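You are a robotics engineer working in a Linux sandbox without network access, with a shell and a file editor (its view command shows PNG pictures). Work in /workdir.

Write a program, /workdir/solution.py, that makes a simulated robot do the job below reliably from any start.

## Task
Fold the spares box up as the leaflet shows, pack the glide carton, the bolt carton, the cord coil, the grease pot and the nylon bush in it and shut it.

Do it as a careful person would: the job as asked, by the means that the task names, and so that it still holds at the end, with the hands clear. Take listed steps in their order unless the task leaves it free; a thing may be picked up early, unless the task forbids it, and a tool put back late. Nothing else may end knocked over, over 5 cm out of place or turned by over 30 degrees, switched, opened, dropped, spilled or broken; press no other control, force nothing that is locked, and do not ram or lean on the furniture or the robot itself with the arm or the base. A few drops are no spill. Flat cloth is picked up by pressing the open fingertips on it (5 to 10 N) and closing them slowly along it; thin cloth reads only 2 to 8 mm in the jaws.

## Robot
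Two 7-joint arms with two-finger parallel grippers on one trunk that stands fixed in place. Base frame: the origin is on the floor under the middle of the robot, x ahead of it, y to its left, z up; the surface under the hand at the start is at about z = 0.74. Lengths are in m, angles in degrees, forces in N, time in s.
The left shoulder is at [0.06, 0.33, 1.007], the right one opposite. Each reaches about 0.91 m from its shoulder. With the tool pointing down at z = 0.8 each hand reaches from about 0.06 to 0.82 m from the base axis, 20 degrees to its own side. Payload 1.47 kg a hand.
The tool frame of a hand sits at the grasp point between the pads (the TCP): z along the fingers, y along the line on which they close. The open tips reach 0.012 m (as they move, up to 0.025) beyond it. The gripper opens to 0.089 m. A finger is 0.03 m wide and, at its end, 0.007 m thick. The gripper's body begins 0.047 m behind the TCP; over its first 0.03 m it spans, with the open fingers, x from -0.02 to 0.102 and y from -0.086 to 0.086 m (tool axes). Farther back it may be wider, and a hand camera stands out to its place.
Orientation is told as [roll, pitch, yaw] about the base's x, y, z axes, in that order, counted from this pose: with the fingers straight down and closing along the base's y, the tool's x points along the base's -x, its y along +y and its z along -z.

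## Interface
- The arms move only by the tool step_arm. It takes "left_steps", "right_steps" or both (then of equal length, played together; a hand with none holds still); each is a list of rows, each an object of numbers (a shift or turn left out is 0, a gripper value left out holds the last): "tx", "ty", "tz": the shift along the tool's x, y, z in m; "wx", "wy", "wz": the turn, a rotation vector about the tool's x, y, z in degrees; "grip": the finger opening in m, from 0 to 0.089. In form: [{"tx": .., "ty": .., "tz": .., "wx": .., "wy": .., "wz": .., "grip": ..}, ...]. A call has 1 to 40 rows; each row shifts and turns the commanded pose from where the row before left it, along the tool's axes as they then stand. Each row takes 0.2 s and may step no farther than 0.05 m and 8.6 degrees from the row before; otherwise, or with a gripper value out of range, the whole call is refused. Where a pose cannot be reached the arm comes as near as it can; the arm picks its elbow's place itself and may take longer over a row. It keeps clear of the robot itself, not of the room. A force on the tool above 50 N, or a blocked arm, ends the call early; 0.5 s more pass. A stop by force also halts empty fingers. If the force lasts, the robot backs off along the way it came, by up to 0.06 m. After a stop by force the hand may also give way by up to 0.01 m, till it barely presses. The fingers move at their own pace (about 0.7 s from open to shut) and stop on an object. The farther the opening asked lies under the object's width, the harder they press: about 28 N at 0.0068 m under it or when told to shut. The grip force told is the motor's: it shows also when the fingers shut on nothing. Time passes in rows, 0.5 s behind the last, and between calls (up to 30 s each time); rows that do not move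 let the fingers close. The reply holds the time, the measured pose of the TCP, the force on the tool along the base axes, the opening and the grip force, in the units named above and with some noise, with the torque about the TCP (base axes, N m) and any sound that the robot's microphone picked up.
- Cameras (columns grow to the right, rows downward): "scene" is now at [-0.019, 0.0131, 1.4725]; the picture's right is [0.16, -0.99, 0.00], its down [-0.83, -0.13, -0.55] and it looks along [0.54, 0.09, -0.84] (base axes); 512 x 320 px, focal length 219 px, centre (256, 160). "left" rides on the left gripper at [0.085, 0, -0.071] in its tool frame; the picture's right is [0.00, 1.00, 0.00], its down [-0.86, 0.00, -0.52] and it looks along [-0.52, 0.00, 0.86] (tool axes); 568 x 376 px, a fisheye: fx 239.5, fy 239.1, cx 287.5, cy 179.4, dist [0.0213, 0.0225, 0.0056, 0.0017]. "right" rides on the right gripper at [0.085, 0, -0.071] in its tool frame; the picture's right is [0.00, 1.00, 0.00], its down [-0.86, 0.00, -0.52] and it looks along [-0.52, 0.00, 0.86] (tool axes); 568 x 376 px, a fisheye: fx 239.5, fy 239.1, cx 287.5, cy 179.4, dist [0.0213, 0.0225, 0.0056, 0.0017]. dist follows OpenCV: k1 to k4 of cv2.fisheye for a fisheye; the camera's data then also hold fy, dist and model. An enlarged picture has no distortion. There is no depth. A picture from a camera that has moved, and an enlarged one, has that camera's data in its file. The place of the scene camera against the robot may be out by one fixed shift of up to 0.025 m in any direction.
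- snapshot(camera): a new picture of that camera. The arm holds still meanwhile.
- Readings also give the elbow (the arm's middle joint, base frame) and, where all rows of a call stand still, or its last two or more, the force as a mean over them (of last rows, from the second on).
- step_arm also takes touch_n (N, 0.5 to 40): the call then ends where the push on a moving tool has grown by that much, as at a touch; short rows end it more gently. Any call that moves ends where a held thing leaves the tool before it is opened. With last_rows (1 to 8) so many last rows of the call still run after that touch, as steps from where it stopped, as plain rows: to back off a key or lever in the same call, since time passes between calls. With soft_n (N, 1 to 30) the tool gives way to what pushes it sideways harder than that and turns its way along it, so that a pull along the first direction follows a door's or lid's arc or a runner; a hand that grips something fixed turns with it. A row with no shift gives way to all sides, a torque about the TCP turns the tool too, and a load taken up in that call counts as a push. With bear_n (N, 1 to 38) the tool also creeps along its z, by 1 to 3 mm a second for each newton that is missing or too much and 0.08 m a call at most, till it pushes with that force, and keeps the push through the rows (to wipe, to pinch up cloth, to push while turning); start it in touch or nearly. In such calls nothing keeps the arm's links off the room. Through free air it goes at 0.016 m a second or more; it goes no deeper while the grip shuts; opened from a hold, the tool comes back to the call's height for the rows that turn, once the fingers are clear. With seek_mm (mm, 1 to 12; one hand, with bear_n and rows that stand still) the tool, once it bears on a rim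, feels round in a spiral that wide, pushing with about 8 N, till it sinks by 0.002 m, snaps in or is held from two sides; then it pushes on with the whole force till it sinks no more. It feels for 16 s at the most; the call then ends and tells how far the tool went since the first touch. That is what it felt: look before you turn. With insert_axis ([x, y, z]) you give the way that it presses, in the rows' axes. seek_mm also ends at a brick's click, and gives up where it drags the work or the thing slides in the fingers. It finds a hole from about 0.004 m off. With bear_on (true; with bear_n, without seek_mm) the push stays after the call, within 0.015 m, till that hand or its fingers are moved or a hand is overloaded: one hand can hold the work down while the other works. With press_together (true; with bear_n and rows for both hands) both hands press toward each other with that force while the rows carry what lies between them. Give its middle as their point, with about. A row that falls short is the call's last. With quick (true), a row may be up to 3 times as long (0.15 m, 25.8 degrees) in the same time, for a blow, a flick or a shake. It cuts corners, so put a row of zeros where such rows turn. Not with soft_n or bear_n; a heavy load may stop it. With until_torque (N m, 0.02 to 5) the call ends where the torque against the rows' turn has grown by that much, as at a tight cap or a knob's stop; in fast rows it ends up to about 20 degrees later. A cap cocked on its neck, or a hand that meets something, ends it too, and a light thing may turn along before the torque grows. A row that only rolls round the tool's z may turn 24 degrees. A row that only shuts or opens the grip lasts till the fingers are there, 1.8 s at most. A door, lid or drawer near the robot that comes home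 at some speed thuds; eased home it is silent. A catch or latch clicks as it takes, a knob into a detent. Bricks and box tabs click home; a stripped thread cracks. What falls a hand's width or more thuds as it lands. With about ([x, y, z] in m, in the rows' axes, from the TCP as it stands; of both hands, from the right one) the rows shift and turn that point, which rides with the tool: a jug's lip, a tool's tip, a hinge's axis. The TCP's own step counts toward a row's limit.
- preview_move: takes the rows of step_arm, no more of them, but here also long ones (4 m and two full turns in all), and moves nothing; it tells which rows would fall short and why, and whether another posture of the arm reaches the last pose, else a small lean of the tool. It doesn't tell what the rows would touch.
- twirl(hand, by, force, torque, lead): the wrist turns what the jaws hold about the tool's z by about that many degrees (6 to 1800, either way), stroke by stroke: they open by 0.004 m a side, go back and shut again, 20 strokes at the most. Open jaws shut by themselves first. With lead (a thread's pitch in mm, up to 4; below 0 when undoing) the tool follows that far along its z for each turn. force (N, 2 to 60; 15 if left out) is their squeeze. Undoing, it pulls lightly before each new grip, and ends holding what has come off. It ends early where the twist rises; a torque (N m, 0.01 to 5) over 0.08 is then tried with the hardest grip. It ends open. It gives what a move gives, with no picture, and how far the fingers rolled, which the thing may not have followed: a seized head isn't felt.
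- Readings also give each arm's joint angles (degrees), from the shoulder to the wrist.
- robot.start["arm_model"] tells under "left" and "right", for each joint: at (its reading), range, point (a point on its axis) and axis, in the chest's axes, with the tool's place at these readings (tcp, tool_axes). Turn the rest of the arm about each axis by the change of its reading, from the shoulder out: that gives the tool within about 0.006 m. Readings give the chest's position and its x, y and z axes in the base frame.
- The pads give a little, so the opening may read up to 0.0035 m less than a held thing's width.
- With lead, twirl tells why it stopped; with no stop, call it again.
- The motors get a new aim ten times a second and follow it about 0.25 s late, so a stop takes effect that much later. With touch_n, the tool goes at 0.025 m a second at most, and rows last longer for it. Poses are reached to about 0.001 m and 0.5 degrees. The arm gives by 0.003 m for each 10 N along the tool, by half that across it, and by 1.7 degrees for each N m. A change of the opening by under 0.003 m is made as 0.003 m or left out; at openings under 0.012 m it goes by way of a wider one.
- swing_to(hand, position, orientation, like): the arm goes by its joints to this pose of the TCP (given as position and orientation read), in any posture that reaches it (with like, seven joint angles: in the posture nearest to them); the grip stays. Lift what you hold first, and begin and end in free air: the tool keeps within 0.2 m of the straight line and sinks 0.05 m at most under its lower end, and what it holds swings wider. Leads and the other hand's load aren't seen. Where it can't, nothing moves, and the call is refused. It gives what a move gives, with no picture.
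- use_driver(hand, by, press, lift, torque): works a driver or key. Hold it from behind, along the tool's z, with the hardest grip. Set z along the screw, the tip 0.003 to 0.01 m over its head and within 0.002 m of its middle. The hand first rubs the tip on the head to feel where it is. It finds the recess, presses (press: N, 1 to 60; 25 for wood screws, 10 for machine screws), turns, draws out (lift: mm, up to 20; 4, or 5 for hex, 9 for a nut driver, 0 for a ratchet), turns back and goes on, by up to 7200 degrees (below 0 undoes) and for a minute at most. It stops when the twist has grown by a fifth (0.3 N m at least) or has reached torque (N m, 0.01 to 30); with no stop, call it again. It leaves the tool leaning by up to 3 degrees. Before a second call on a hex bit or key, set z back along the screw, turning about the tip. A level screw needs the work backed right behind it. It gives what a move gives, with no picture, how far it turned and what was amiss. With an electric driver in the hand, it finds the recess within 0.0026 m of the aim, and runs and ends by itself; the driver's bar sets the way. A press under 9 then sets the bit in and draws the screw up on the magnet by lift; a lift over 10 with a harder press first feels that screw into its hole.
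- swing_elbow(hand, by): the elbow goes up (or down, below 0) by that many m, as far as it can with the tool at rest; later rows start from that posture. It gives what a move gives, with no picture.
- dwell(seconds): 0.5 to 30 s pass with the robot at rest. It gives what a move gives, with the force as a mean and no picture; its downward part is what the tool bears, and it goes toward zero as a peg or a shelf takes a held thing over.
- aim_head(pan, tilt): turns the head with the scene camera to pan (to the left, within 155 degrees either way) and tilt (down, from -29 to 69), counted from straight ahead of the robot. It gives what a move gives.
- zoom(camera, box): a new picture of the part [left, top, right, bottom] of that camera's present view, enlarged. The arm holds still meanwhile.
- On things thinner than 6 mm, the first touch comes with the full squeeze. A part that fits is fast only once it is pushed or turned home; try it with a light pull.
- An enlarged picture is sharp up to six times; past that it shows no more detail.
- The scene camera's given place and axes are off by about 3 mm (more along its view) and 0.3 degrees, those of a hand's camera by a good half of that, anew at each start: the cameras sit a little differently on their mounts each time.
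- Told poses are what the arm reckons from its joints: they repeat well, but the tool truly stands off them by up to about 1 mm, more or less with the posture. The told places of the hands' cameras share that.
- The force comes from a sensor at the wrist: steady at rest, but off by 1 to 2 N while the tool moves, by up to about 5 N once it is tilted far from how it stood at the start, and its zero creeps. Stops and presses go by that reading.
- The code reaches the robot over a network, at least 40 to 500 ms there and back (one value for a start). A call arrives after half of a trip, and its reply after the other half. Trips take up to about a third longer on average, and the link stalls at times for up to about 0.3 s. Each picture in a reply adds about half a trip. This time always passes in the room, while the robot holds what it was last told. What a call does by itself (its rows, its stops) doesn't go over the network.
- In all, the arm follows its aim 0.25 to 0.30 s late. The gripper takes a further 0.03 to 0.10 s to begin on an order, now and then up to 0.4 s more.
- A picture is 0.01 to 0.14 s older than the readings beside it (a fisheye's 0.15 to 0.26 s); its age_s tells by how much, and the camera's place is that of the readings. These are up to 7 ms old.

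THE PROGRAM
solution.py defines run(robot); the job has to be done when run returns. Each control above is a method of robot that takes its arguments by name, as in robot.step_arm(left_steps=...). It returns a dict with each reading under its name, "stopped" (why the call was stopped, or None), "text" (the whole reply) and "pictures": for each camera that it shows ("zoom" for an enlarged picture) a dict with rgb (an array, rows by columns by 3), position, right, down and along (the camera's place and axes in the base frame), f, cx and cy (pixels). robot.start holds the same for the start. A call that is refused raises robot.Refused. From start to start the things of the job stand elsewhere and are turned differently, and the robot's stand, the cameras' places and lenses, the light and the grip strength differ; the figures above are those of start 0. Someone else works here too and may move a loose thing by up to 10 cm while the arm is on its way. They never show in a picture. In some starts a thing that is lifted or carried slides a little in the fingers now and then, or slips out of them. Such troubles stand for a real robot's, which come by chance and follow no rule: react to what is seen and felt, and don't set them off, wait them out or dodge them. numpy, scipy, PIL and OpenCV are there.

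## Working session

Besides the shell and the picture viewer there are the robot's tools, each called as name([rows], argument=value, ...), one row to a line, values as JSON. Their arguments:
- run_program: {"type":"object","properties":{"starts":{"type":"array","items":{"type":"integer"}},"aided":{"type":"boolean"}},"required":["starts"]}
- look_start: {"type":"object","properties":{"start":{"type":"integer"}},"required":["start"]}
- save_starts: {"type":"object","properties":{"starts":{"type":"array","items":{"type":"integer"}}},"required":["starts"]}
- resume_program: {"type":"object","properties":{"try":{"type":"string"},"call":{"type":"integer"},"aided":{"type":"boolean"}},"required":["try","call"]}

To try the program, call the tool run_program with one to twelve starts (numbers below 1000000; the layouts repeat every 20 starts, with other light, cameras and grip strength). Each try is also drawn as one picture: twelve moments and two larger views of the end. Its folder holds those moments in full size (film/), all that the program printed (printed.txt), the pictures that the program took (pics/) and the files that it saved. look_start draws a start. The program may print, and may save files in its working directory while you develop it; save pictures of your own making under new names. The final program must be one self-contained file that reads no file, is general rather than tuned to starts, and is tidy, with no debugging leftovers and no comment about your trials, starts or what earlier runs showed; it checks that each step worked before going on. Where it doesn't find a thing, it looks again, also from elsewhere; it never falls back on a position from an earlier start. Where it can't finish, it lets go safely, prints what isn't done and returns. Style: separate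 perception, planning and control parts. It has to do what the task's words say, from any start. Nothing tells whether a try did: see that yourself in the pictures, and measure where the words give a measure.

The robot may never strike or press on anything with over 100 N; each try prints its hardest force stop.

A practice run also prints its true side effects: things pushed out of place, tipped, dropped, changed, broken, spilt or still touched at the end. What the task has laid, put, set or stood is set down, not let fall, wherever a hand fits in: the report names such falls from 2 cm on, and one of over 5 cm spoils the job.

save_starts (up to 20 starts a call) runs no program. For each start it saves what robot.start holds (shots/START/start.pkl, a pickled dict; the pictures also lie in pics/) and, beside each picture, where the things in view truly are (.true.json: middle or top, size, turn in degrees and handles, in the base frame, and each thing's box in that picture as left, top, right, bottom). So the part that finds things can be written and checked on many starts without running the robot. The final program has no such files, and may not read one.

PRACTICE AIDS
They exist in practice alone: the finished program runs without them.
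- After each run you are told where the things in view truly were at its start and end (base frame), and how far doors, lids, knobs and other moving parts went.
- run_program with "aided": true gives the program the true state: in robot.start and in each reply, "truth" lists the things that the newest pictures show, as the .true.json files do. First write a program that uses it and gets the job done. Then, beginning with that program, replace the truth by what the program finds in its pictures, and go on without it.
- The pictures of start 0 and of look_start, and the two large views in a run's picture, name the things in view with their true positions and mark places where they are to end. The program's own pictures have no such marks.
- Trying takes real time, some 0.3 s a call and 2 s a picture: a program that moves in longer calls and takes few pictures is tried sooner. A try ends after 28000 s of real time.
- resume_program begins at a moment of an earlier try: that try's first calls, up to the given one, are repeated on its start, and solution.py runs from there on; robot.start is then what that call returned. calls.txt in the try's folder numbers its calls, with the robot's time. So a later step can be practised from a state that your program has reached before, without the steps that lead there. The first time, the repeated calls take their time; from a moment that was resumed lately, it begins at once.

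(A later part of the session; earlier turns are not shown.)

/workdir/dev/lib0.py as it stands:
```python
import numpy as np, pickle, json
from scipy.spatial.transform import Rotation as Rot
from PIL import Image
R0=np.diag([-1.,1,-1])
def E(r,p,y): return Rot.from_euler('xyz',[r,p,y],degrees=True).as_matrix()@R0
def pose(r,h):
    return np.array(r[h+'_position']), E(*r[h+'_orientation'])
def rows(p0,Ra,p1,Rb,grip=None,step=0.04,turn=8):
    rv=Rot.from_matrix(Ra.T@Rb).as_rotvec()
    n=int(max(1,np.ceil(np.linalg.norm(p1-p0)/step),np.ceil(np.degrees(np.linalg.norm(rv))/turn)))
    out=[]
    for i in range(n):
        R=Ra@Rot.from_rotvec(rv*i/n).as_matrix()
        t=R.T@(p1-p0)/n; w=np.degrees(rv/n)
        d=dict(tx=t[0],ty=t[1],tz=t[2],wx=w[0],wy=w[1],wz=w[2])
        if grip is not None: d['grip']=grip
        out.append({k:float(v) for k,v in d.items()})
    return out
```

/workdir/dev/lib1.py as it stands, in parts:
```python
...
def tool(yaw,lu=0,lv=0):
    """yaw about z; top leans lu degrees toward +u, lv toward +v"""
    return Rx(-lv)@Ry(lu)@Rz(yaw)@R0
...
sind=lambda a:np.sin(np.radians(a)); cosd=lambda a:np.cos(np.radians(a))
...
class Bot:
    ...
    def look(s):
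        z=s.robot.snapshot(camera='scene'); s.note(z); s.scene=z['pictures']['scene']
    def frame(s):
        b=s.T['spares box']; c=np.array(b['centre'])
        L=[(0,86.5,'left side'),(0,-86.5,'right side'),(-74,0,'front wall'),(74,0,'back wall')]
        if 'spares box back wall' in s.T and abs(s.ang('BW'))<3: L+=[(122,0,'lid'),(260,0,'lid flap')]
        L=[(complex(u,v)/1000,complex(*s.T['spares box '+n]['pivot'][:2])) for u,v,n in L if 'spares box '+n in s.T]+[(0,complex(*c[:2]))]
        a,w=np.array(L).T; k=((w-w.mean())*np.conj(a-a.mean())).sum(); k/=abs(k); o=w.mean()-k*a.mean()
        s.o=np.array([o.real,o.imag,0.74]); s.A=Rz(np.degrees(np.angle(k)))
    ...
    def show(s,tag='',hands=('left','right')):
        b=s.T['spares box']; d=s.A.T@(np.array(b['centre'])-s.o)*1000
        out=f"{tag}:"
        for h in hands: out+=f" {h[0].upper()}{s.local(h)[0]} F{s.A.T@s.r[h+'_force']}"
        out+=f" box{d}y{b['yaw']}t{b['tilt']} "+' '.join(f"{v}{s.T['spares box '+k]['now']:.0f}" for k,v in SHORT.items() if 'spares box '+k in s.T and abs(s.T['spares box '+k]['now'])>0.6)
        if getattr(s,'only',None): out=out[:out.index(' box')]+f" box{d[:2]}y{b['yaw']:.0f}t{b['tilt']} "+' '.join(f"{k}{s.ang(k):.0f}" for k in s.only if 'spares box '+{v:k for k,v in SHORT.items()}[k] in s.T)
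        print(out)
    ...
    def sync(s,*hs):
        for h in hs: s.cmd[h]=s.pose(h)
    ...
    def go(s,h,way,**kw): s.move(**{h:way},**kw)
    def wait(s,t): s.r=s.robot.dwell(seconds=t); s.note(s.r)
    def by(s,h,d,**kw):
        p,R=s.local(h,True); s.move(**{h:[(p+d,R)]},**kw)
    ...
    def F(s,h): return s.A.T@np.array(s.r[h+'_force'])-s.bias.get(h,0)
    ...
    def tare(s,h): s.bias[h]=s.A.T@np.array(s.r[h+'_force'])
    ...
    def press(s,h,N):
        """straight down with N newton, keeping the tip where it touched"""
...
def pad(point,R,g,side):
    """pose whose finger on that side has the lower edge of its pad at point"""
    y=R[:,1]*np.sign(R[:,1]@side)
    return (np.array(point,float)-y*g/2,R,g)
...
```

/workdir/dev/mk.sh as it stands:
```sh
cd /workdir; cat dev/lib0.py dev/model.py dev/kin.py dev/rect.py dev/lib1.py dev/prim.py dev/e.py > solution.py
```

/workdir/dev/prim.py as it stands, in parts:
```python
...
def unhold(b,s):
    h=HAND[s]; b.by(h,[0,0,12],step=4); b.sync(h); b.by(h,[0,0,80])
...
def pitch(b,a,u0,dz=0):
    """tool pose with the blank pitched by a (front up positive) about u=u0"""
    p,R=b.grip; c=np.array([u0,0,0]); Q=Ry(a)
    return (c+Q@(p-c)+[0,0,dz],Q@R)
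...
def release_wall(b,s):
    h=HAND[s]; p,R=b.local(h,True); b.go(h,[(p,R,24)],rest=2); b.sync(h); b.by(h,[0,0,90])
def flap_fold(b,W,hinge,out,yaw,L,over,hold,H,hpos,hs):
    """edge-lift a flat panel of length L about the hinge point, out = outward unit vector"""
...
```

```bash
cd /workdir; cat dev/prim.py; echo ------; cat dev/e.py; echo ------; cat dev/rect.py; echo -----; cat dev/kin.py
```

```text
def ready(b):
    b.move(left=[((0,170,200),tool(y),40) for y in (0,90,180)],right=[((0,-170,200),tool(-y),40) for y in (0,90,180)])
    b.sync('left','right')
def hold_above(b,s,u,v,lu=0,lv=22,yaw=180):
    R=tool(s*yaw,lu,s*lv); h=HAND[s]
    b.go(h,[((u,v,90),R,0)]); b.sync(h); b.go(h,[((u,v,14),R,0)],rest=2)
def unhold(b,s):
    h=HAND[s]; b.by(h,[0,0,12],step=4); b.sync(h); b.by(h,[0,0,80])
def side(b,s):
    W,H=HAND[s],HAND[-s]; g=40; out=s*V
    R=tool(180*s,0,6*s)
    b.go(W,[pad((0,s*141,90),R,g,out)]); b.sync(W)
    hold_above(b,-s,0,-s*16)
    b.go(W,[pad((0,s*141,7),R,g,out)],rest=2); b.tare(W)
    b.by(W,[0,0,-12],step=1.5,touch_n=2)
    b.press(H,26); b.frame()
    b.by(W,[0,-s*12,-0.3],step=2,rest=2)
    for k in range(4):
        f=b.F(W)
        if abs(f[1]*s-11)<1.2: break
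        b.by(W,[0,s*(f[1]*s-11)/1.8,0],rest=2)
    b.show('in')
    p0=b.local(W,True)[0]
    b.go(W,[(p0+[0,-s*47.5*(1-cosd(t)),47.5*sind(t)],R) for t in np.arange(2,41,2)],rest=2); b.show('lift',[W])
    b.by(W,[0,s*28,0],step=5); b.sync(W)
    c=lambda t,r=38:pad((0,s*(86.5+r*cosd(t)+1.4*sind(t)),1.4+r*sind(t)-1.4*cosd(t)),tool(180*s,0,s*np.interp(t,[90,134],[4,15])),float(np.interp(t,[20,70],[50,26])),out)
    b.go(W,[pad((0,s*142,3),R,50,out)],step=10); b.show('rel',[W])
    b.go(W,[pad((0,s*131,3),R,50,out)]+[c(t) for t in np.arange(15,137,5)],step=4,rest=2); b.show('over')
    b.wait(30)
    b.go(W,[c(t) for t in np.arange(125,70,-10)]+[pad((0,s*106,40),R,36,out),pad((0,s*106,100),R,36,out)]); b.show('done')
def ear(b,s,e,phi,hold=5):
    """s: left/right, e: back(+1)/front(-1)"""
    W=HAND[s]; R=tool(180*s); z=22; r=33
    def at(a,m,g,z=z): return pad((e*(71+a+15.5),s*(86.5-m),z),R,g,-s*V)
    g=60
    b.go(W,[at(r-3,-36,g,90)]); b.sync(W); b.go(W,[at(r-3,-36,g),at(r-3,-12,g)],step=15)
    b.go(W,[at(r*cosd(t),r*sind(t)-8*cosd(min(t,90)),g) for t in np.arange(0,121,10)],step=6)
    way=[]
    for t in np.linspace(125,phi,6):
        m=r*sind(t)+1.5
        way.append(at(r*cosd(t),m,max(12.5,m+1.4+(phi-t)*0.4)))
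    b.go(W,way,step=3,rest=3); b.show('pinch',[W]); print(b.r[W+'_grip_width'],b.r[W+'_gripper_force'])
    b.wait(hold)
    b.go(W,[at(r*cosd(150),r+2,r+5),at(r*cosd(120),r+2,r+5),at(r*cosd(120),r+2,r+5,90)],step=10); b.show('ear',[W])
def ears(b,s):
    hold_above(b,-s,0,-s*16); b.press(HAND[-s],20); b.frame()
    ear(b,s,-1,160)
    b.go(HAND[s],[((-70,s*150,110),None),((90,s*150,110),None)])
    ear(b,s,1,164)
def push_to(b,h,d,N,k=1.8):
    for i in range(5):
        f=-b.F(h)@d
        if abs(f-N)<1.0: break
        b.by(h,d*np.clip((N-f)/k,-5,5),rest=2)
def carry(b,x,y,heading,v=90):
    h='left'; R=tool(180)
    b.go(h,[((0,v+3,100),R,40)]); b.sync(h); b.go(h,[((0,v+2,16),R,40)],step=20)
    b.go(h,[((0,v-3,16),R,0)],rest=3)
    o,A=b.o,b.A; b.o=np.array([x,y,0.74]); b.A=Rz(heading)
    b.go(h,[((0,v-3,16),R,0)],step=10,turn=3,rest=2)
    b.go(h,[((0,v,16),R,30)],rest=2); b.go(h,[((0,v,100),R,30)]); b.show('carried',[h])
def pinch_wall(b,s,u=15,v=90,z=13):
    h=HAND[s]; R=tool(180*s)
    b.go(h,[((u,s*(v+2),100),R,40)]); b.sync(h); b.go(h,[((u,s*(v+1),z),R,40)],step=20)
    b.go(h,[((u,s*86.5,z),R,0)],rest=3)
    b.grip=(np.array([u,s*86.5,z]),R)
def pitch(b,a,u0,dz=0):
    """tool pose with the blank pitched by a (front up positive) about u=u0"""
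    p,R=b.grip; c=np.array([u0,0,0]); Q=Ry(a)
    return (c+Q@(p-c)+[0,0,dz],Q@R)
PROFILE=np.array([(-6.2,0),(6.2,0),(-12.7,8),(12.7,8)])
def shut_touch(point,n,tau):
    """tip (u,z) of shut fingers leaning tau toward -u that touch the plane with normal n at point"""
    P=PROFILE@np.array([[cosd(tau),sind(tau)],[-sind(tau),cosd(tau)]]); n=np.array(n)
    return np.array(point)-n*(P@n).min()
def front_roll(b):
    W='left'; v=20
    def shut(c,tau): return (np.array([c[0],v,c[1]]),tool(270,-tau),0)
    def inner(c,tau,g):
        R=tool(270,-tau); y=R[:,1]*np.sign(R[:,1]@U)
        return (np.array([c[0],v,c[1]])-y*(g/2+3.1),R,float(g))
    def A(t,back=0):
        tau=np.interp(t,[30,80],[12,20]); k=np.interp(t,[12,30,60,90],[12,10.7,10.7,15])+back
        return shut((-74-99.5*cosd(t)+18*sind(tau)-k*cosd(tau),max(4,1.4+99.5*sind(t)-18*cosd(tau)-k*sind(tau))),tau)
    def surf(t,r):
        h=np.interp(t,[0,90],[-74,-67]); n=np.array([-cosd(t),sind(t)])
        return np.array([h+r*sind(t),49.4+r*cosd(t)])+1.4*n,n
    B=lambda t,tau=20:shut(shut_touch(*surf(t,np.interp(t,[0,90],[34,32])),tau),tau)
    def C(t,extra=0):
        p,n=surf(t,np.interp(t,[95,180],[36,31])); tau=np.interp(t,[110,165],[20,0])
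        c=p+3.1*np.array([cosd(tau),sind(tau)])
        return inner(c,tau,max((c[0]+75.4)/cosd(tau)-3.1+extra,9))
    p,R,g=A(12,14)
    b.go(W,[((-150,60,120),tool(225),g),(p+[0,0,80],R,g)]); b.sync(W)
    b.go('right',[pitch(b,5.5,74)],turn=1,rest=2); b.go(W,[(p,R,g)],step=20); b.tare(W)
    b.go(W,[A(12)],step=3,rest=2); b.show('in',[W])
    b.go('right',[pitch(b,0,74,-2.5)],turn=1,rest=2); b.show('flat',[W])
    b.go(W,[A(t) for t in np.arange(12,91,3)],step=6,rest=2); b.show('A',[W])
    b.go(W,[B(t) for t in np.arange(10,51,10)],step=4,rest=2); b.show('B50',[W])
    b.go(W,[B(t) for t in np.arange(60,91,10)]+[B(95,8),B(95,-6)],step=4,rest=2); b.show('B95',[W])
    c=B(95,-6)[0][[0,2]]+[3.1,-0.3]
    b.go(W,[inner(c,-6,g) for g in np.arange(12,61,4)],rest=2); b.show('open',[W])
    b.go(W,[inner(c,t,60) for t in np.arange(-6,21,4)]+[C(97,e) for e in (12,8,4,1)],rest=2); b.show('strad',[W])
    for lo in (100,130,160):
        b.go(W,[C(t,1) for t in np.arange(lo,min(lo+30,181),4)],step=4,rest=2); b.show(f'C{lo+28}',[W]); print(b.r['left_grip_width'],b.r['left_gripper_force'])
    p,R=b.local(W,True)
    b.go(W,[(p,R,0)],rest=4); b.show('squeeze',[W]); print(b.r['left_grip_width'],b.r['left_gripper_force'])
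    b.go(W,[(p,R,30)],rest=4); b.show('open',[W])

def release_wall(b,s):
    h=HAND[s]; p,R=b.local(h,True); b.go(h,[(p,R,24)],rest=2); b.sync(h); b.by(h,[0,0,90])
def flap_fold(b,W,hinge,out,yaw,L,over,hold,H,hpos,hs):
    """edge-lift a flat panel of length L about the hinge point, out = outward unit vector"""
    g=40; hinge=np.array(hinge,float)
    T=lambda a:tool(yaw,a*out[0],a*out[1])
    R=T(6); P=lambda d,z:hinge+out*d+Z*z
    b.go(W,[pad(P(L+7,100),R,g,out)]); b.sync(W)
    if hpos is not None: hold_above(b,hs,*hpos)
    b.go(W,[pad(P(L+7,7),R,g,out)],rest=2); b.tare(W)
    b.by(W,[0,0,-12],step=1.5,touch_n=2)
    if hpos is not None: b.press(H,26)
    b.by(W,-out*12-Z*0.3,step=2,rest=2); push_to(b,W,-out,11); b.show('in',[W])
    p0=b.local(W,True)[0]
    b.go(W,[(p0-out*L*(1-cosd(t))+Z*L*sind(t),R) for t in np.arange(2,41,2)],rest=2); b.show('lift',[W])
    b.by(W,out*24,step=5); b.sync(W)
    r=L-8
    c=lambda t:pad(P(r*cosd(t)+1.4*sind(t),1.4+r*sind(t)-1.4*cosd(t)),T(np.interp(t,[90,134],[4,15])),float(np.interp(t,[20,70],[44,22])),out)
    b.go(W,[pad(P(L+8,3),R,44,out)],step=10)
    b.go(W,[pad(P(L-3,3),R,44,out)]+[c(t) for t in np.r_[np.arange(15,over,5),over]],step=4,rest=2); b.show('over',[W])
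    if hold: b.wait(hold)
    b.go(W,[c(t) for t in np.arange(over-10,over*0.5-5,-10)]+[pad(P(L,45),R,36,out),pad(P(L,100),R,36,out)]); b.show('done',[W])
------
def run(robot):
    b=Bot(robot); b.look(); b.frame(); b.only='LS FW WT IW'.split(); W='left'
    b.g['right']=0; b.grip=b.local('right')
    b.by(W,[0,0,70]); R=tool(180)
    b.go(W,[((-70,20,80),tool(270),0),((-66,20,80),R,0)]); b.sync(W); b.go(W,[((-66,20,58),R,0)],rest=2)
    for N in (8,16,28):
        if N==8: b.tare(W)
        for k in range(4):
            f=b.F(W)[2]
            if f>N-1.5: break
            b.by(W,[0,0,-min(5,(N-f)/2.5)],step=1.5,rest=2)
        b.show(N,[W])
    b.by(W,[0,0,60],step=10); b.sync(W); b.show('top',[W])
    b.go(W,[((0,150,130),tool(180))])
    o=b.o.copy(); p,R=b.local('right',True); b.o=np.array([0.42,0.185,0.74]); b.go('right',[(p+[0,0,1],R)],step=10); release_wall(b,-1); b.look(); b.frame()
    b.only='BW LID LW RW FL'.split()
    b.go('left',[((200,100,160),tool(180))]); b.robot.snapshot(camera='left'); b.note(b.robot.snapshot(camera='left')); b.show('look')
    b.go('left',[((270,0,130),tool(180))]); b.pics.append(b.robot.snapshot(camera='left')['pictures']['left'])
    b.go('left',[((200,80,130),tool(180))]); b.pics.append(b.robot.snapshot(camera='left')['pictures']['left'])
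    b.frame(); pickle.dump((b.pics,b.o,b.A,b.T),open('geo.pkl','wb'))
    b.go('left',[((200,150,130),tool(180))])
------
import numpy as np, cv2, pickle
def project(pic,P):
    d=P-pic['position']
    x=d@pic['right'];y=d@pic['down'];z=d@pic['along']
    if pic.get('model')=='fisheye':
        r=np.hypot(x,y); th=np.arctan2(r,z); k=pic['dist']
        td=th*(1+k[0]*th**2+k[1]*th**4+k[2]*th**6+k[3]*th**8)
        s=td/np.maximum(r,1e-9)
        return np.stack([pic['cx']+pic['f']*x*s,pic['cy']+pic['fy']*y*s],-1)
    z=np.maximum(z,1e-6)
    return np.stack([pic['cx']+pic['f']*x/z,pic['cy']+pic.get('fy',pic['f'])*y/z],-1)
def rectify(pic,c,a,ur,vr,res,z):
    u=np.array([np.cos(a),np.sin(a),0]); v=np.array([-np.sin(a),np.cos(a),0])
    U,V=np.meshgrid(np.arange(ur[0],ur[1],res),np.arange(vr[1],vr[0],-res))
    P=np.array([c[0],c[1],z])+U[...,None]*u+V[...,None]*v
    px=project(pic,P).astype(np.float32)
    im=cv2.remap(pic['rgb'],px[...,0],px[...,1],cv2.INTER_CUBIC)
    h,w=pic['rgb'].shape[:2]
    return im,px
-----
import numpy as np
from scipy.spatial.transform import Rotation as Rot
def axis_turn(a,t):
    K=np.array([[0,-a[2],a[1]],[a[2],0,-a[0]],[-a[1],a[0],0]])
    return np.eye(3)+np.sin(t)*K+(1-np.cos(t))*K@K
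def rotvec(R):
    v=np.array([R[2,1]-R[1,2],R[0,2]-R[2,0],R[1,0]-R[0,1]])/2
    s=np.linalg.norm(v); c=(np.trace(R)-1)/2
    if c<-0.99: return Rot.from_matrix(R).as_rotvec()
    return v*(np.arctan2(s,c)/s if s>1e-9 else 1)
class Kin:
    def __init__(s,start,h):
        m=start['arm_model'][h]; c=np.array(start['chest position']); A=np.array(start['chest axes']).T
        s.q0=np.radians(m['at']); s.lo,s.hi=np.radians(m['range']).T
        s.pt=c+np.array(m['point'])@A.T; s.ax=np.array(m['axis'])@A.T; s.ax/=np.linalg.norm(s.ax,axis=1)[:,None]
        s.p=c+A@m['tcp']; s.R=Rot.from_matrix(A@np.array(m['tool_axes']).T).as_matrix()
        s.sign=1 if h=='left' else -1
    def fk(s,q):
        R=np.eye(3); t=np.zeros(3); P=np.zeros((7,3)); Ax=np.zeros((7,3))
        for i in range(7):
            P[i]=R@s.pt[i]+t; Ax[i]=R@s.ax[i]
            Ri=axis_turn(s.ax[i],q[i]-s.q0[i])
            t=t+R@(s.pt[i]-Ri@s.pt[i]); R=R@Ri
        return R@s.p+t,R@s.R,P,Ax
    def ik(s,p,R,q,iters=40,centre=0.0):
        q=q.copy()
        for k in range(iters):
            pp,RR,P,Ax=s.fk(q)
            e=np.r_[p-pp,0.3*rotvec(R@RR.T)]
            if np.linalg.norm(e)<1e-4 and (centre==0 or k>iters-8): return q,True
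            J=np.vstack([np.cross(Ax,pp-P).T,0.3*Ax.T])
            Ji=J.T@np.linalg.inv(J@J.T+1e-4*np.eye(6))
            d=Ji@e
            if centre and k<iters-8:
                x=(2*q-s.lo-s.hi)/(s.hi-s.lo)
                d-=(np.eye(7)-Ji@J)@(centre*x**5)
            q=np.clip(q+d*min(1,0.4/np.abs(d).max()),s.lo,s.hi)
        return q,np.linalg.norm(e)<1e-3
```

```bash
cd /workdir; ls runs | tail -5; tail -5 runs/030_start12/calls.txt; cat runs/030_start12/printed.txt | tail -20; ls runs/030_start12; cat shots/12/pics/000_scene.true.json | python3 -c "
import json,sys
d=json.load(sys.stdin)
for t in d['things']: print(t)
" | cut -c1-400
```

```text
026_start12
027_start12
028_start12
029_start12
030_start12
147 390.0 s step_arm
148 390.3 s snapshot
149 392.6 s step_arm
150 392.9 s snapshot
151 394.4 s step_arm
  # heard: click, click
8: L[-65.3  19.9  51.8] F[-1.5  0.8  7. ] box[ 0.  -0.2]y-90t0 LS89 FW90 WT81 IW98
16: L[-64.4  19.8  51.2] F[-5.   1.2 17.3] box[ 0.  -0.2]y-90t0 LS89 FW91 WT86 IW93
28: L[-64.1  19.8  50.8] F[-9.7  3.  28. ] box[ 0.  -0.2]y-90t0 LS89 FW91 WT90 IW90
top: L[-66.2  20.2 100.4] F[ 0.1 -0.5 -0.4] box[ 0.  -0.2]y-90t0 LS89 FW89 WT90 IW89
look: L[199.9 100.1 159.3] F[-0.  -0.6 -0.6] R[ 43.3 -86.2 102.8] F[0.2 0.4 0.2] box[-0.  -0.4]y-90t0 BW0 LW0 RW0
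calls.txt
film
film.png
geo.pkl
pics
printed.txt
solution.py
{'name': 'spares box', 'centre': [0.454, 0.195, 0.741], 'size': [0.173, 0.148, 0.003], 'yaw': -91.0, 'tilt': 0, 'foot_top_z': [0.74, 0.743], 'box': [208, 135, 257, 170]}
{'name': 'glide carton', 'centre': [0.504, -0.051, 0.759], 'size': [0.06, 0.042, 0.02], 'yaw': -92.0, 'tilt': 0, 'foot_top_z': [0.749, 0.769], 'box': [286, 143, 302, 156]}
{'name': 'spares box inside', 'top': [0.455, 0.195, 0.743], 'size': [0.146, 0.111], 'yaw': -91.0}
{'name': 'bolt carton', 'centre': [0.501, -0.144, 0.759], 'size': [0.055, 0.034, 0.02], 'yaw': -92.0, 'tilt': 0, 'foot_top_z': [0.749, 0.769], 'box': [309, 148, 324, 159]}
{'name': 'cord coil', 'centre': [0.588, -0.099, 0.758], 'size': [0.052, 0.052, 0.019], 'yaw': -92.0, 'tilt': 0, 'foot_top_z': [0.749, 0.768], 'box': [300, 130, 313, 141]}
{'name': 'grease pot', 'centre': [0.419, -0.048, 0.759], 'size': [0.042, 0.042, 0.021], 'yaw': -92.0, 'tilt': 0, 'foot_top_z': [0.749, 0.77], 'box': [285, 161, 296, 172]}
{'name': 'nylon bush', 'centre': [0.416, -0.138, 0.759], 'size': [0.042, 0.042, 0.021], 'yaw': -92.0, 'tilt': 0, 'foot_top_z': [0.749, 0.77], 'box': [308, 166, 319, 177]}
{'name': 'spares board', 'centre': [0.503, -0.096, 0.744], 'size': [0.18, 0.26, 0.009], 'yaw': -92.0, 'tilt': 0, 'foot_top_z': [0.74, 0.749], 'box': [277, 126, 327, 185]}
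{'name': 'spares box front wall', 'centre': [0.355, 0.197, 0.741], 'moves': 'turns', 'axis': [0.01, 1.0, 0.0], 'pivot': [0.38, 0.196, 0.741], 'now': -0.0, 'shut_open': [90.0, 0.0], 'box': [204, 163, 250, 181]}
{'name': 'spares box wall top', 'centre': [0.328, 0.197, 0.741], 'moves': 'turns', 'axis': [0.01, 1.0, 0.0], 'pivot': [0.332, 0.197, 0.741], 'now': -0.0, 'shut_open': [90.0, 0.0], 'box': [205, 173, 246, 182]}
{'name': 'spares box right side', 'centre': [0.452, 0.085, 0.741], 'moves': 'turns', 'axis': [-1.0, 0.01, 0.0], 'pivot': [0.453, 0.109, 0.741], 'now': 0.0, 'shut_open': [90.0, 0.0], 'box': [250, 142, 268, 172]}
{'name': 'spares box left side', 'centre': [0.455, 0.306, 0.741], 'moves': 'turns', 'axis': [1.0, -0.01, 0.0], 'pivot': [0.455, 0.282, 0.741], 'now': 0.0, 'shut_open': [90.0, 0.0], 'box': [197, 134, 219, 162]}
{'name': 'spares box inner wall', 'centre': [0.301, 0.197, 0.741], 'handles': [[0.286, 0.197, 0.741]], 'moves': 'turns', 'axis': [0.01, 1.0, 0.0], 'pivot': [0.325, 0.197, 0.741], 'now': -0.0, 'shut_open': [90.0, 0.0], 'box': [201, 174, 246, 193]}
{'name': 'spares box right front ear', 'centre': [0.352, 0.086, 0.741], 'handles': [[0.33, 0.091, 0.741]], 'moves': 'turns', 'axis': [0.01, 1.0, 0.0], 'pivot': [0.382, 0.085, 0.741], 'now': -0.0, 'shut_open': [90.0, 0.0], 'box': [247, 170, 261, 185]}
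{'name': 'spares box back wall', 'centre': [0.552, 0.194, 0.741], 'moves': 'turns', 'axis': [-0.01, -1.0, 0.0], 'pivot': [0.528, 0.194, 0.741], 'now': -0.0, 'shut_open': [90.0, 0.0], 'box': [219, 127, 259, 141]}
{'name': 'spares box left front ear', 'centre': [0.355, 0.307, 0.741], 'handles': [[0.332, 0.298, 0.741]], 'moves': 'turns', 'axis': [0.01, 1.0, 0.0], 'pivot': [0.384, 0.308, 0.741], 'now': -0.0, 'shut_open': [90.0, 0.0], 'box': [194, 160, 208, 175]}
```

View /workdir/runs/030_start12/film.png

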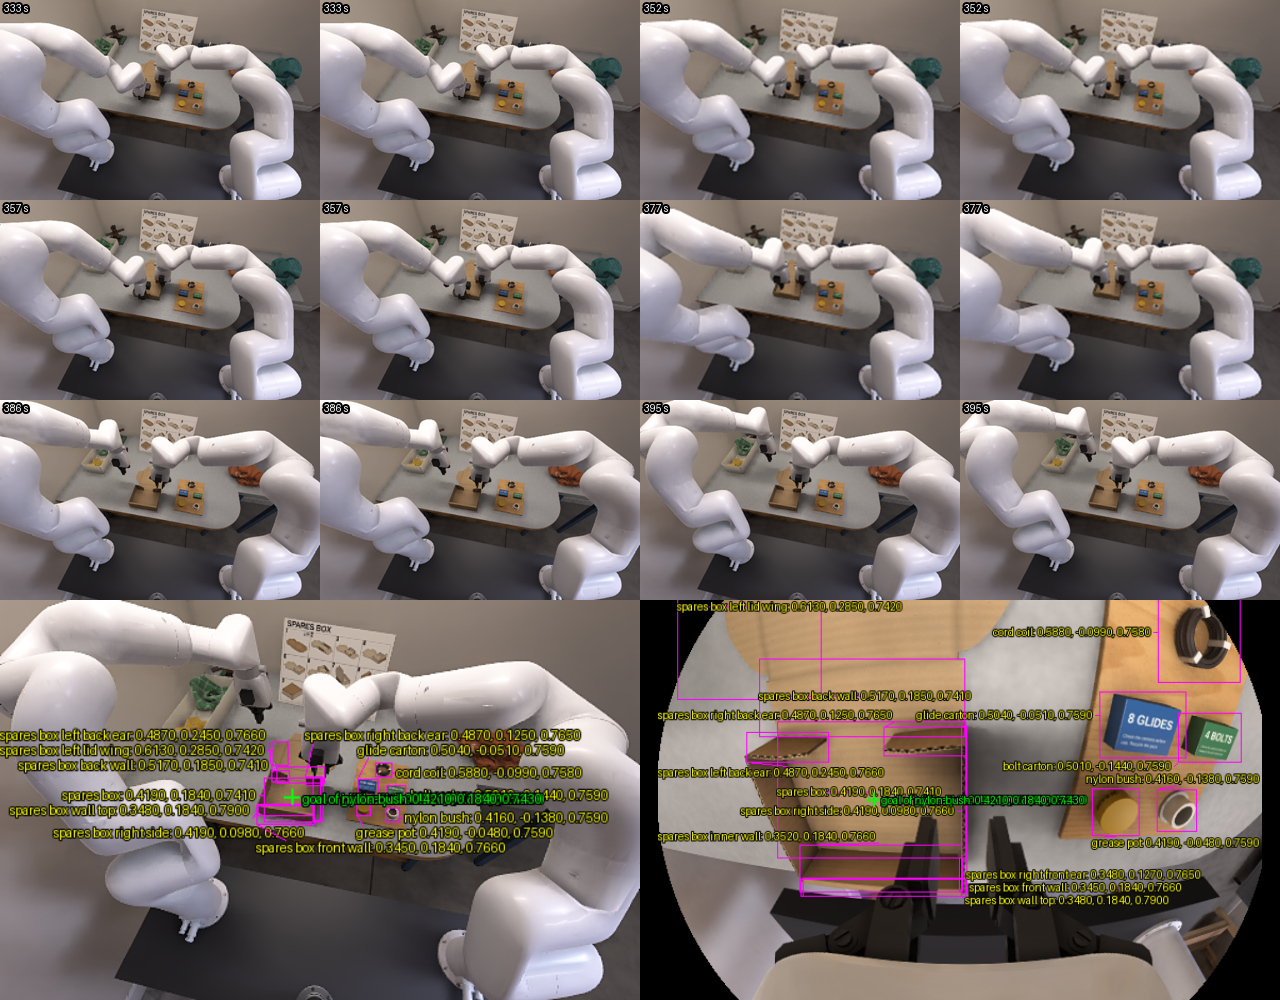

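```bash
cd /workdir; cat > dev/e.py <<'EOF'
def run(robot):
    b=Bot(robot); b.look(); b.frame(); b.only='BW LID LW RW FL'.split()
    flap_fold(b,'left',(205,82,0),V,180,40.5,134,10,'right',(190,-20),-1)
    unhold(b,-1); b.go('right',[((190,-150,130),tool(-180))])
    flap_fold(b,'right',(205,-82,0),-V,-180,40.5,134,10,'left',(190,20),1)
    unhold(b,1); b.go('right',[((190,-150,130),tool(-180))])
    b.go('left',[((250,40,130),tool(225)),((307,20,130),tool(270))])
    b.frame()
    flap_fold(b,'left',(260,20,0),U,270,40,134,10,'right',(190,-35),-1)
    unhold(b,-1); b.look(); b.show('end')
EOF
sh dev/mk.sh
```

```text
(no output)
```

resume_program(try="030_start12", call=151, aided=true)

```text
start 12: the program ran to its end; ended at 590 s after 84 calls; force stops 0; side effects: none; picture: runs/031_start12/film.png
truly, at the start (base frame, m): spares box middle [0.454, 0.195, 0.741], turned -91.0 degrees; glide carton middle [0.504, -0.051, 0.759], turned -92.0 degrees; spares box inside top [0.455, 0.195, 0.743], turned -91.0 degrees; bolt carton middle [0.501, -0.144, 0.759], turned -92.0 degrees; cord coil middle [0.588, -0.099, 0.758], turned -92.0 degrees; grease pot middle [0.419, -0.048, 0.759], turned -92.0 degrees; nylon bush middle [0.416, -0.138, 0.759], turned -92.0 degrees; spares board middle [0.503, -0.096, 0.744], turned -92.0 degrees; spares box front wall middle [0.355, 0.197, 0.741], turned to -0.0 degrees (shut 90.0, open 0.0); spares box wall top middle [0.328, 0.197, 0.741], turned to -0.0 degrees (shut 90.0, open 0.0); spares box right side middle [0.452, 0.085, 0.741], turned to 0.0 degrees (shut 90.0, open 0.0); spares box left side middle [0.455, 0.306, 0.741], turned to 0.0 degrees (shut 90.0, open 0.0); spares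 box inner wall middle [0.301, 0.197, 0.741], turned to -0.0 degrees (shut 90.0, open 0.0); spares box right front ear middle [0.352, 0.086, 0.741], turned to -0.0 degrees (shut 90.0, open 0.0); spares box back wall middle [0.552, 0.194, 0.741], turned to -0.0 degrees (shut 90.0, open 0.0); spares box left front ear middle [0.355, 0.307, 0.741], turned to -0.0 degrees (shut 90.0, open 0.0)
truly, at the end (base frame, m): spares box middle [0.415, 0.18, 0.742], turned -89.0 degrees; glide carton middle [0.504, -0.051, 0.759], turned -92.0 degrees; spares box inside top [0.417, 0.18, 0.743], turned -89.0 degrees; bolt carton middle [0.501, -0.144, 0.759], turned -92.0 degrees; cord coil middle [0.588, -0.099, 0.758], turned -92.0 degrees; grease pot middle [0.419, -0.048, 0.759], turned -92.0 degrees; nylon bush middle [0.416, -0.138, 0.759], turned -92.0 degrees; spares box right lid wing middle [0.611, 0.098, 0.759], turned to 78.2 degrees (shut 90.0, open 0.0); spares box lid middle [0.606, 0.184, 0.742], turned to 0.0 degrees (shut 90.0, open 0.0); spares box lid flap middle [0.679, 0.185, 0.761], turned to 77.3 degrees (shut 90.0, open 0.0); spares box back wall middle [0.513, 0.182, 0.742], turned to -0.0 degrees (shut 90.0, open 0.0); spares box right back ear middle [0.484, 0.122, 0.766], turned to 95.4 degrees (shut 90.0, open 0.0); spares box left lid wing middle [0.607, 0.284, 0.742], turned to 0.2 degrees (shut 90.0, open 0.0); spares box left back ear middle [0.482, 0.241, 0.766], turned to 95.7 degrees (shut 90.0, open 0.0); spares box right side middle [0.416, 0.093, 0.766], turned to 89.7 degrees (shut 90.0, open 0.0); spares box left side middle [0.413, 0.267, 0.766], turned to 89.2 degrees (shut 90.0, open 0.0)
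truly, parts that move: spares box front wall turns from 90 (shut) to 0 (open) degrees: -0 at the start, -0 to 90.7 on the way, 89.4 at the end; spares box wall top turns from 90 (shut) to 0 (open) degrees: -0 at the start, -0 to 89.9 on the way, 89.9 at the end; spares box right side turns from 90 (shut) to 0 (open) degrees: 0 at the start, 0 to 90.1 on the way, 89.7 at the end; spares box left side turns from 90 (shut) to 0 (open) degrees: 0 at the start, 0 to 89.3 on the way, 89.2 at the end; spares box inner wall turns from 90 (shut) to 0 (open) degrees: -0 at the start, -0 to 103.2 on the way, 89.2 at the end; spares box right front ear turns from 90 (shut) to 0 (open) degrees: -0 at the start, -0 to 91 on the way, 89.6 at the end; spares box back wall turns from 90 (shut) to 0 (open) degrees: -0 at the start, -0.1 to 0.1 on the way, -0 at the end; spares box left front ear turns from 90 (shut) to 0 (open) degrees: -0 at the start, -0 to 90.8 on the way, 89.6 at the end
in: L[204.1  71.9   6.6] F[0.4 1.2 2.9] box[1.1 0.6]y-90t0 BW-0 LID0 LW0 RW0 FL0
lift: L[203.8  62.   31.1] F[ 0.1 -0.5 -0.4] box[1.1 0.6]y-90t0 BW-0 LID0 LW0 RW0 FL0
over: L[205.2  49.1  28.3] F[-0.2 -0.3 -0.5] box[1.1 0.6]y-90t0 BW-0 LID0 LW0 RW0 FL0
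done: L[205.2 104.2 101.3] F[-0.1 -0.6 -0.6] box[1.1 0.6]y-90t0 BW-0 LID0 LW0 RW0 FL0
  ! right [-2.9 -2.3 -9.7] 1.1
in: R[ 206.5 -101.4    2.3] F[ -2.9 -10.3   2.8] box[ 1.1 -2.4]y-90t0 BW-0 LID0 LW0 RW0 FL0
lift: R[206.6 -91.5  28.6] F[-1.7 -8.6  2.2] box[ 1.1 -2.4]y-90t0 BW-0 LID0 LW0 RW41 FL0
over: R[205.4 -51.2  28.4] F[-1.  -2.9  1.4] box[ 1.1 -2.4]y-89t0 BW-0 LID0 LW0 RW132 FL0
done: R[ 205.2 -104.1  101.4] F[ 0.2  0.3 -0.1] box[ 1.1 -2.4]y-89t0 BW-0 LID0 LW0 RW78 FL0
  ! left [-2.5  0.2 -4.8] 0.5
in: L[277.8  20.4   8.7] F[10.7 -1.  -0.3] box[-0.3 -0.9]y-89t0 BW-0 LID0 LW0 RW78 FL6
lift: L[265.9  20.2  33. ] F[ 5.6 -0.3  0.5] box[-0.3 -0.9]y-89t0 BW-0 LID0 LW0 RW78 FL44
over: L[229.5  19.3  30.3] F[ 1.5 -0.8  2.8] box[-0.3 -0.9]y-89t0 BW-0 LID0 LW0 RW78 FL130
done: L[282.3  19.7 101.5] F[-0.4 -0.5 -0.4] box[-0.3 -0.9]y-89t0 BW-0 LID0 LW0 RW78 FL77
  ! right [-2.7 -2.4 -9.5] 1.1
end: L[282.8  19.9 101.2] F[ 0.3 -0.4 -0.2] R[185.4 -35.8  74. ] F[ 0.3 -0.   0.2] box[-2.3 -2.9]y-89t0 BW-0 LID0 LW0 RW78 FL77
```

```bash
cd /workdir; python3 - <<'EOF'
s=open('dev/prim.py').read()
s=s.replace("""    b.go(W,[pad(P(L+7,7),R,g,out)],rest=2); b.tare(W)
    b.by(W,[0,0,-12],step=1.5,touch_n=2)
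    if hpos is not None: b.press(H,26)
""","""    b.go(W,[pad(P(L+7,4),R,g,out)],rest=3); b.tare(W)
    if hpos is not None: b.press(H,26)
    b.go(W,[pad(P(L+7,1),R,g,out)],rest=3); land(b,W)
""")
s+='''
def land(b,h,N=2.0):
    for k in range(8):
        f=b.F(h)[2]
        if abs(f-N)<0.9: break
        b.by(h,[0,0,-1.0 if f<0.6 else (f-N)/3.0],rest=3)
    b.show('land',[h])
def hook_pose(th,ve,s=126):
    tau=np.interp(th,[10,50],[35,50]); a=np.interp(th,[10,50,90],[14,24,32])
    c=np.array([74+s*cosd(th)+1.4*sind(th),ve,1.4+s*sind(th)-1.4*cosd(th)])
    d=np.array([0,-sind(tau),-cosd(tau)]); w=np.array([0,-cosd(tau),sind(tau)])
    return (c+d*a-w*15.5+U*np.interp(th,[0,60,90],[6.2,7,12.7]),tool(270,0,tau),0)
'''
open('dev/prim.py','w').write(s)
EOF
cat > dev/e.py <<'EOF'
def run(robot):
    b=Bot(robot); b.look(); b.frame(); b.only='BW LID LW RW FL'.split()
    b.go('left',[((250,100,130),tool(225)),((205,130,130),tool(180))])
    flap_fold(b,'left',(205,82,0),V,180,40.5,134,10,'right',(190,-20),-1)
    unhold(b,-1); b.go('right',[((100,-100,130),tool(-180)),((50,-100,130),tool(-90)),((0,-92,130),tool(0))])
    b.look(); b.frame()
    h='right'; R=tool(0); u=0
    b.go(h,[((u,-88,100),R,40)]); b.sync(h); b.go(h,[((u,-87,13),R,40)],step=20); b.go(h,[((u,-86.5,13),R,0)],rest=3)
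    b.grip=(np.array([u,-86.5,13]),R); b.show('pinch')
    ve=83.5
    p,Rl,g=hook_pose(16,ve)
    b.go('left',[((200,150,130),tool(225),0),(p+[0,30,60],Rl,0)]); b.sync('left'); b.go('left',[(p+[0,30,0],Rl,0)])
    b.go(h,[pitch(b,-9,-74)],turn=1,rest=2); b.show('pitched')
    b.go('left',[(p,Rl,0)],step=6,rest=2); b.show('under',['left'])
    b.go(h,[pitch(b,0,-74,-1.5)],turn=1,rest=2); b.show('flat')
    for lo in (16,40,64):
        b.go('left',[hook_pose(t,ve) for t in np.arange(lo,lo+25,4)],step=10,rest=2); b.show(lo+24)
    b.go('left',[hook_pose(t,ve) for t in (92,96)],step=10,rest=2); b.show(96)
    b.wait(20)
    b.go('left',[hook_pose(t,ve) for t in np.arange(90,29,-6)],step=10,rest=2); b.show('back')
    b.by('left',[0,60,0]); b.look(); b.show('end')
EOF
sh dev/mk.sh
```

```text
(no output)
```

resume_program(try="031_start12", call=235, aided=true)

```text
start 12: the program ran to its end; ended at 721 s after 46 calls; force stops 0; side effects: spares box right side is still touched; picture: runs/032_start12/film.png
truly, at the start (base frame, m): spares box middle [0.454, 0.195, 0.741], turned -91.0 degrees; glide carton middle [0.504, -0.051, 0.759], turned -92.0 degrees; spares box inside top [0.455, 0.195, 0.743], turned -91.0 degrees; bolt carton middle [0.501, -0.144, 0.759], turned -92.0 degrees; cord coil middle [0.588, -0.099, 0.758], turned -92.0 degrees; grease pot middle [0.419, -0.048, 0.759], turned -92.0 degrees; nylon bush middle [0.416, -0.138, 0.759], turned -92.0 degrees; spares board middle [0.503, -0.096, 0.744], turned -92.0 degrees; spares box front wall middle [0.355, 0.197, 0.741], turned to -0.0 degrees (shut 90.0, open 0.0); spares box wall top middle [0.328, 0.197, 0.741], turned to -0.0 degrees (shut 90.0, open 0.0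); spares box right side middle [0.452, 0.085, 0.741], turned to 0.0 degrees (shut 90.0, open 0.0); spares box left side middle [0.455, 0.306, 0.741], turned to 0.0 degrees (shut 90.0, open 0.0); spares box inner wall middle [0.301, 0.197, 0.741], turned to -0.0 degrees (shut 90.0, open 0.0); spares box right front ear middle [0.352, 0.086, 0.741], turned to -0.0 degrees (shut 90.0, open 0.0); spares box back wall middle [0.552, 0.194, 0.741], turned to -0.0 degrees (shut 90.0, open 0.0); spares box left front ear middle [0.355, 0.307, 0.741], turned to -0.0 degrees (shut 90.0, open 0.0)
truly, at the end (base frame, m): spares box middle [0.413, 0.178, 0.743], turned -89.0 degrees; glide carton middle [0.504, -0.051, 0.759], turned -92.0 degrees; spares box inside top [0.415, 0.178, 0.744], turned -89.0 degrees; bolt carton middle [0.501, -0.144, 0.759], turned -92.0 degrees; cord coil middle [0.588, -0.099, 0.758], turned -92.0 degrees; grease pot middle [0.419, -0.048, 0.759], turned -92.0 degrees; nylon bush middle [0.416, -0.138, 0.759], turned -92.0 degrees; spares box right side middle [0.415, 0.091, 0.766], turned to 91.5 degrees (shut 90.0, open 0.0); spares box right back ear middle [0.483, 0.12, 0.765], turned to 95.3 degrees (shut 90.0, open 0.0); spares box right front ear middle [0.344, 0.119, 0.765], turned to 89.6 degrees (shut 90.0, open 0.0); spares box left lid wing middle [0.568, 0.265, 0.834], turned to 78.1 degrees (shut 90.0, open 0.0); spares box inner wall middle [0.346, 0.176, 0.767], turned to 89.5 degrees (shut 90.0, open 0.0); spares box wall top middle [0.342, 0.176, 0.791], turned to 89.7 degrees (shut 90.0, open 0.0); spares box front wall middle [0.339, 0.176, 0.767], turned to 89.4 degrees (shut 90.0, open 0.0); spares box back wall middle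 [0.506, 0.179, 0.758], turned to 38.6 degrees (shut 90.0, open 0.0); spares box left back ear middle [0.48, 0.239, 0.768], turned to 95.6 degrees (shut 90.0, open 0.0)
truly, parts that move: spares box front wall turns from 90 (shut) to 0 (open) degrees: -0 at the start, -0 to 89.4 on the way, 89.4 at the end; spares box wall top turns from 90 (shut) to 0 (open) degrees: -0 at the start, -0 to 89.9 on the way, 89.7 at the end; spares box right side turns from 90 (shut) to 0 (open) degrees: 0 at the start, 0 to 91.6 on the way, 91.5 at the end; spares box left side turns from 90 (shut) to 0 (open) degrees: 0 at the start, 0 to 89.3 on the way, 89.2 at the end; spares box inner wall turns from 90 (shut) to 0 (open) degrees: -0 at the start, -0 to 89.5 on the way, 89.5 at the end; spares box right front ear turns from 90 (shut) to 0 (open) degrees: -0 at the start, -0 to 89.6 on the way, 89.6 at the end; spares box back wall turns from 90 (shut) to 0 (open) degrees: -0 at the start, -1 to 38.6 on the way, 38.6 at the end; spares box left front ear turns from 90 (shut) to 0 (open) degrees: -0 at the start, -0 to -0 on the way, -0 at the end
land: L[205.5 109.    4.2] F[ 0.3 -0.8  1.6] box[1.2 0.8]y-89t0 BW-0 LID0 LW0 RW76 FL77
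in: L[204.8 100.4   3.6] F[-2.7 10.2  3.4] box[1.2 0.8]y-89t0 BW-0 LID0 LW0 RW76 FL77
lift: L[205.   90.2  29.7] F[-1.5  8.6  2.6] box[1.2 0.8]y-89t0 BW-0 LID0 LW42 RW76 FL77
over: L[205.6  51.5  29. ] F[-1.3  2.3  2.1] box[1.2 0.8]y-89t0 BW-0 LID0 LW131 RW75 FL77
done: L[204.8 104.7 101.5] F[ 0.1 -0.4 -0.4] box[1.2 0.8]y-89t0 BW-0 LID0 LW78 RW75 FL77
  ! right [ -2.6  -1.9 -10.7] 1.1
pinch: L[206.7 106.1 100.9] F[ 0.1 -0.5 -0.4] R[  0.6 -87.3  13. ] F[0.1 0.6 0.5] box[ 0.4 -0.6]y-89t0 BW-0 LID-0 LW78 RW75 FL77
pitched: L[201.4 116.2  13.8] F[-0.1 -0.3 -0.4] R[ -3.4 -86.7  24.3] F[0.3 0.4 0.5] box[-1.6 -0.6]y-89t9 BW-1 LID-0 LW78 RW75 FL77
under: L[201.5  86.1  13.8] F[ 0.5 -0.7  0. ] box[-1.6 -0.6]y-89t9 BW-1 LID-0 LW78 RW75 FL77
flat: L[201.6  86.2  13.6] F[ 0.3 -0.2 -1.2] R[ -0.1 -86.8  12.3] F[ 0.1 -0.2  2.5] box[ 0.4 -0.6]y-89t1 BW-1 LID5 LW78 RW75 FL77
40: L[177.4  79.4  57.1] F[ 2.1  2.2 -0.4] R[ -0.7 -87.5  12.3] F[-1.4 -2.3  3.9] box[-0.6 -1.6]y-89t2 BW-1 LID10 LW78 RW75 FL77
64: L[137.6  73.7  86. ] F[ 2.1  1.8 -0.6] R[ -0.7 -87.4  12.3] F[-1.3 -2.5  3.8] box[-0.6 -0.6]y-89t2 BW-1 LID9 LW78 RW75 FL77
88: L[94.2 72.5 97.5] F[7.  4.2 0.3] R[ -3.7 -86.2  12.2] F[-5.3 -3.3  4.4] box[-7.6  0.5]y-86t2 BW-1 LID7 LW78 RW74 FL77
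96: L[78.2 73.4 96.8] F[ 8.   5.1 -0.3] R[ -5.2 -85.4  12.3] F[-7.3 -4.2  5.1] box[-15.6  -0.3]y-82t2 BW-1 LID5 LW78 RW69 FL77
back: L[189.6  81.4  39.9] F[ 0.1 -0.5 -0.7] R[  0.1 -87.   12.3] F[-0.1  0.2  3.2] box[-0.6 -0.6]y-89t1 BW39 LID0 LW78 RW67 FL77
end: L[189.7 141.6  39.6] F[ 0.1 -0.7 -0.1] R[  0.2 -87.1  12.3] F[0.1 0.1 3.1] box[-0.6 -0.6]y-89t1 BW39 LID0 LW78 RW67 FL77
```

```bash
cd /workdir; cat >> dev/prim.py <<'EOF'
CORNERS=np.array([(x,y,0) for x in (-15.5,15.5) for y in (-6.2,6.2)]+[(x,y,-8) for x in (-8,8) for y in (-12.7,12.7)])
def touch3(point,n,R):
    n=np.array(n,float); return (np.array(point,float)-n*((CORNERS@R.T)@n).min(),R,0)
EOF
cat > dev/e.py <<'EOF'
def run(robot):
    b=Bot(robot); b.look(); b.frame(); b.only='BW LID LW RW FL'.split()
    b.g['right']=0; b.g['left']=0
    release_wall(b,-1)
    RL=tool(270,0,15)
    b.go('left',[((200,170,200),tool(270,0,30),0),((245,45,200),RL,0)]); b.sync('left')
    b.go('right',[((-20,-120,140),tool(-y),0) for y in (0,90,180,270)]); b.sync('right')
    b.look(); b.frame(); b.show('free')
    RR=tool(-270,-33,-8)
    b.go('right',[((-67,-35,100),RR,0)]); b.sync('right'); b.go('right',[((-66,-35,62),RR,0)],rest=2)
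    b.press('right',12); b.show('held')
    def edge(th): return ((74+186*cosd(th)+14.1,45,1.4+186*sind(th)-22),RL,0)
    def face(e,r=None,bw=90):
        r=r or np.interp(e,[40,90],[100,115]); n=np.array([sind(e),0,cosd(e)])
        return touch3(np.array([74+48*cosd(bw)-r*cosd(e),45,49.4+r*sind(e)])+1.4*n,n,RL)
    b.go('left',[((245,45,95),RL,0)]+[edge(t) for t in np.arange(36,91,3)],step=15,rest=2); b.show('up')
    for hi in (90,70,50):
        b.go('left',[face(e) for e in np.arange(hi,hi-21,-4)],step=10,rest=2); b.show(hi-20); b.look()
    for e in (24,18,12):
        b.go('left',[face(e)],step=4,rest=2); b.look(); b.show(e)
    b.by('right',[-14,0,16],step=4); b.sync('right'); b.by('right',[-20,-40,40])
    for e in (6,2,0,-2):
        b.go('left',[face(e)],step=4,rest=2); b.show(e,['left'])
    b.by('left',[0,0,30],step=3); b.show('off',['left']); b.by('left',[0,100,60]); b.wait(10); b.look(); b.show('end')
EOF
sh dev/mk.sh; tail -1 runs/032_start12/calls.txt
```

```text
281 720.7 s snapshot
```

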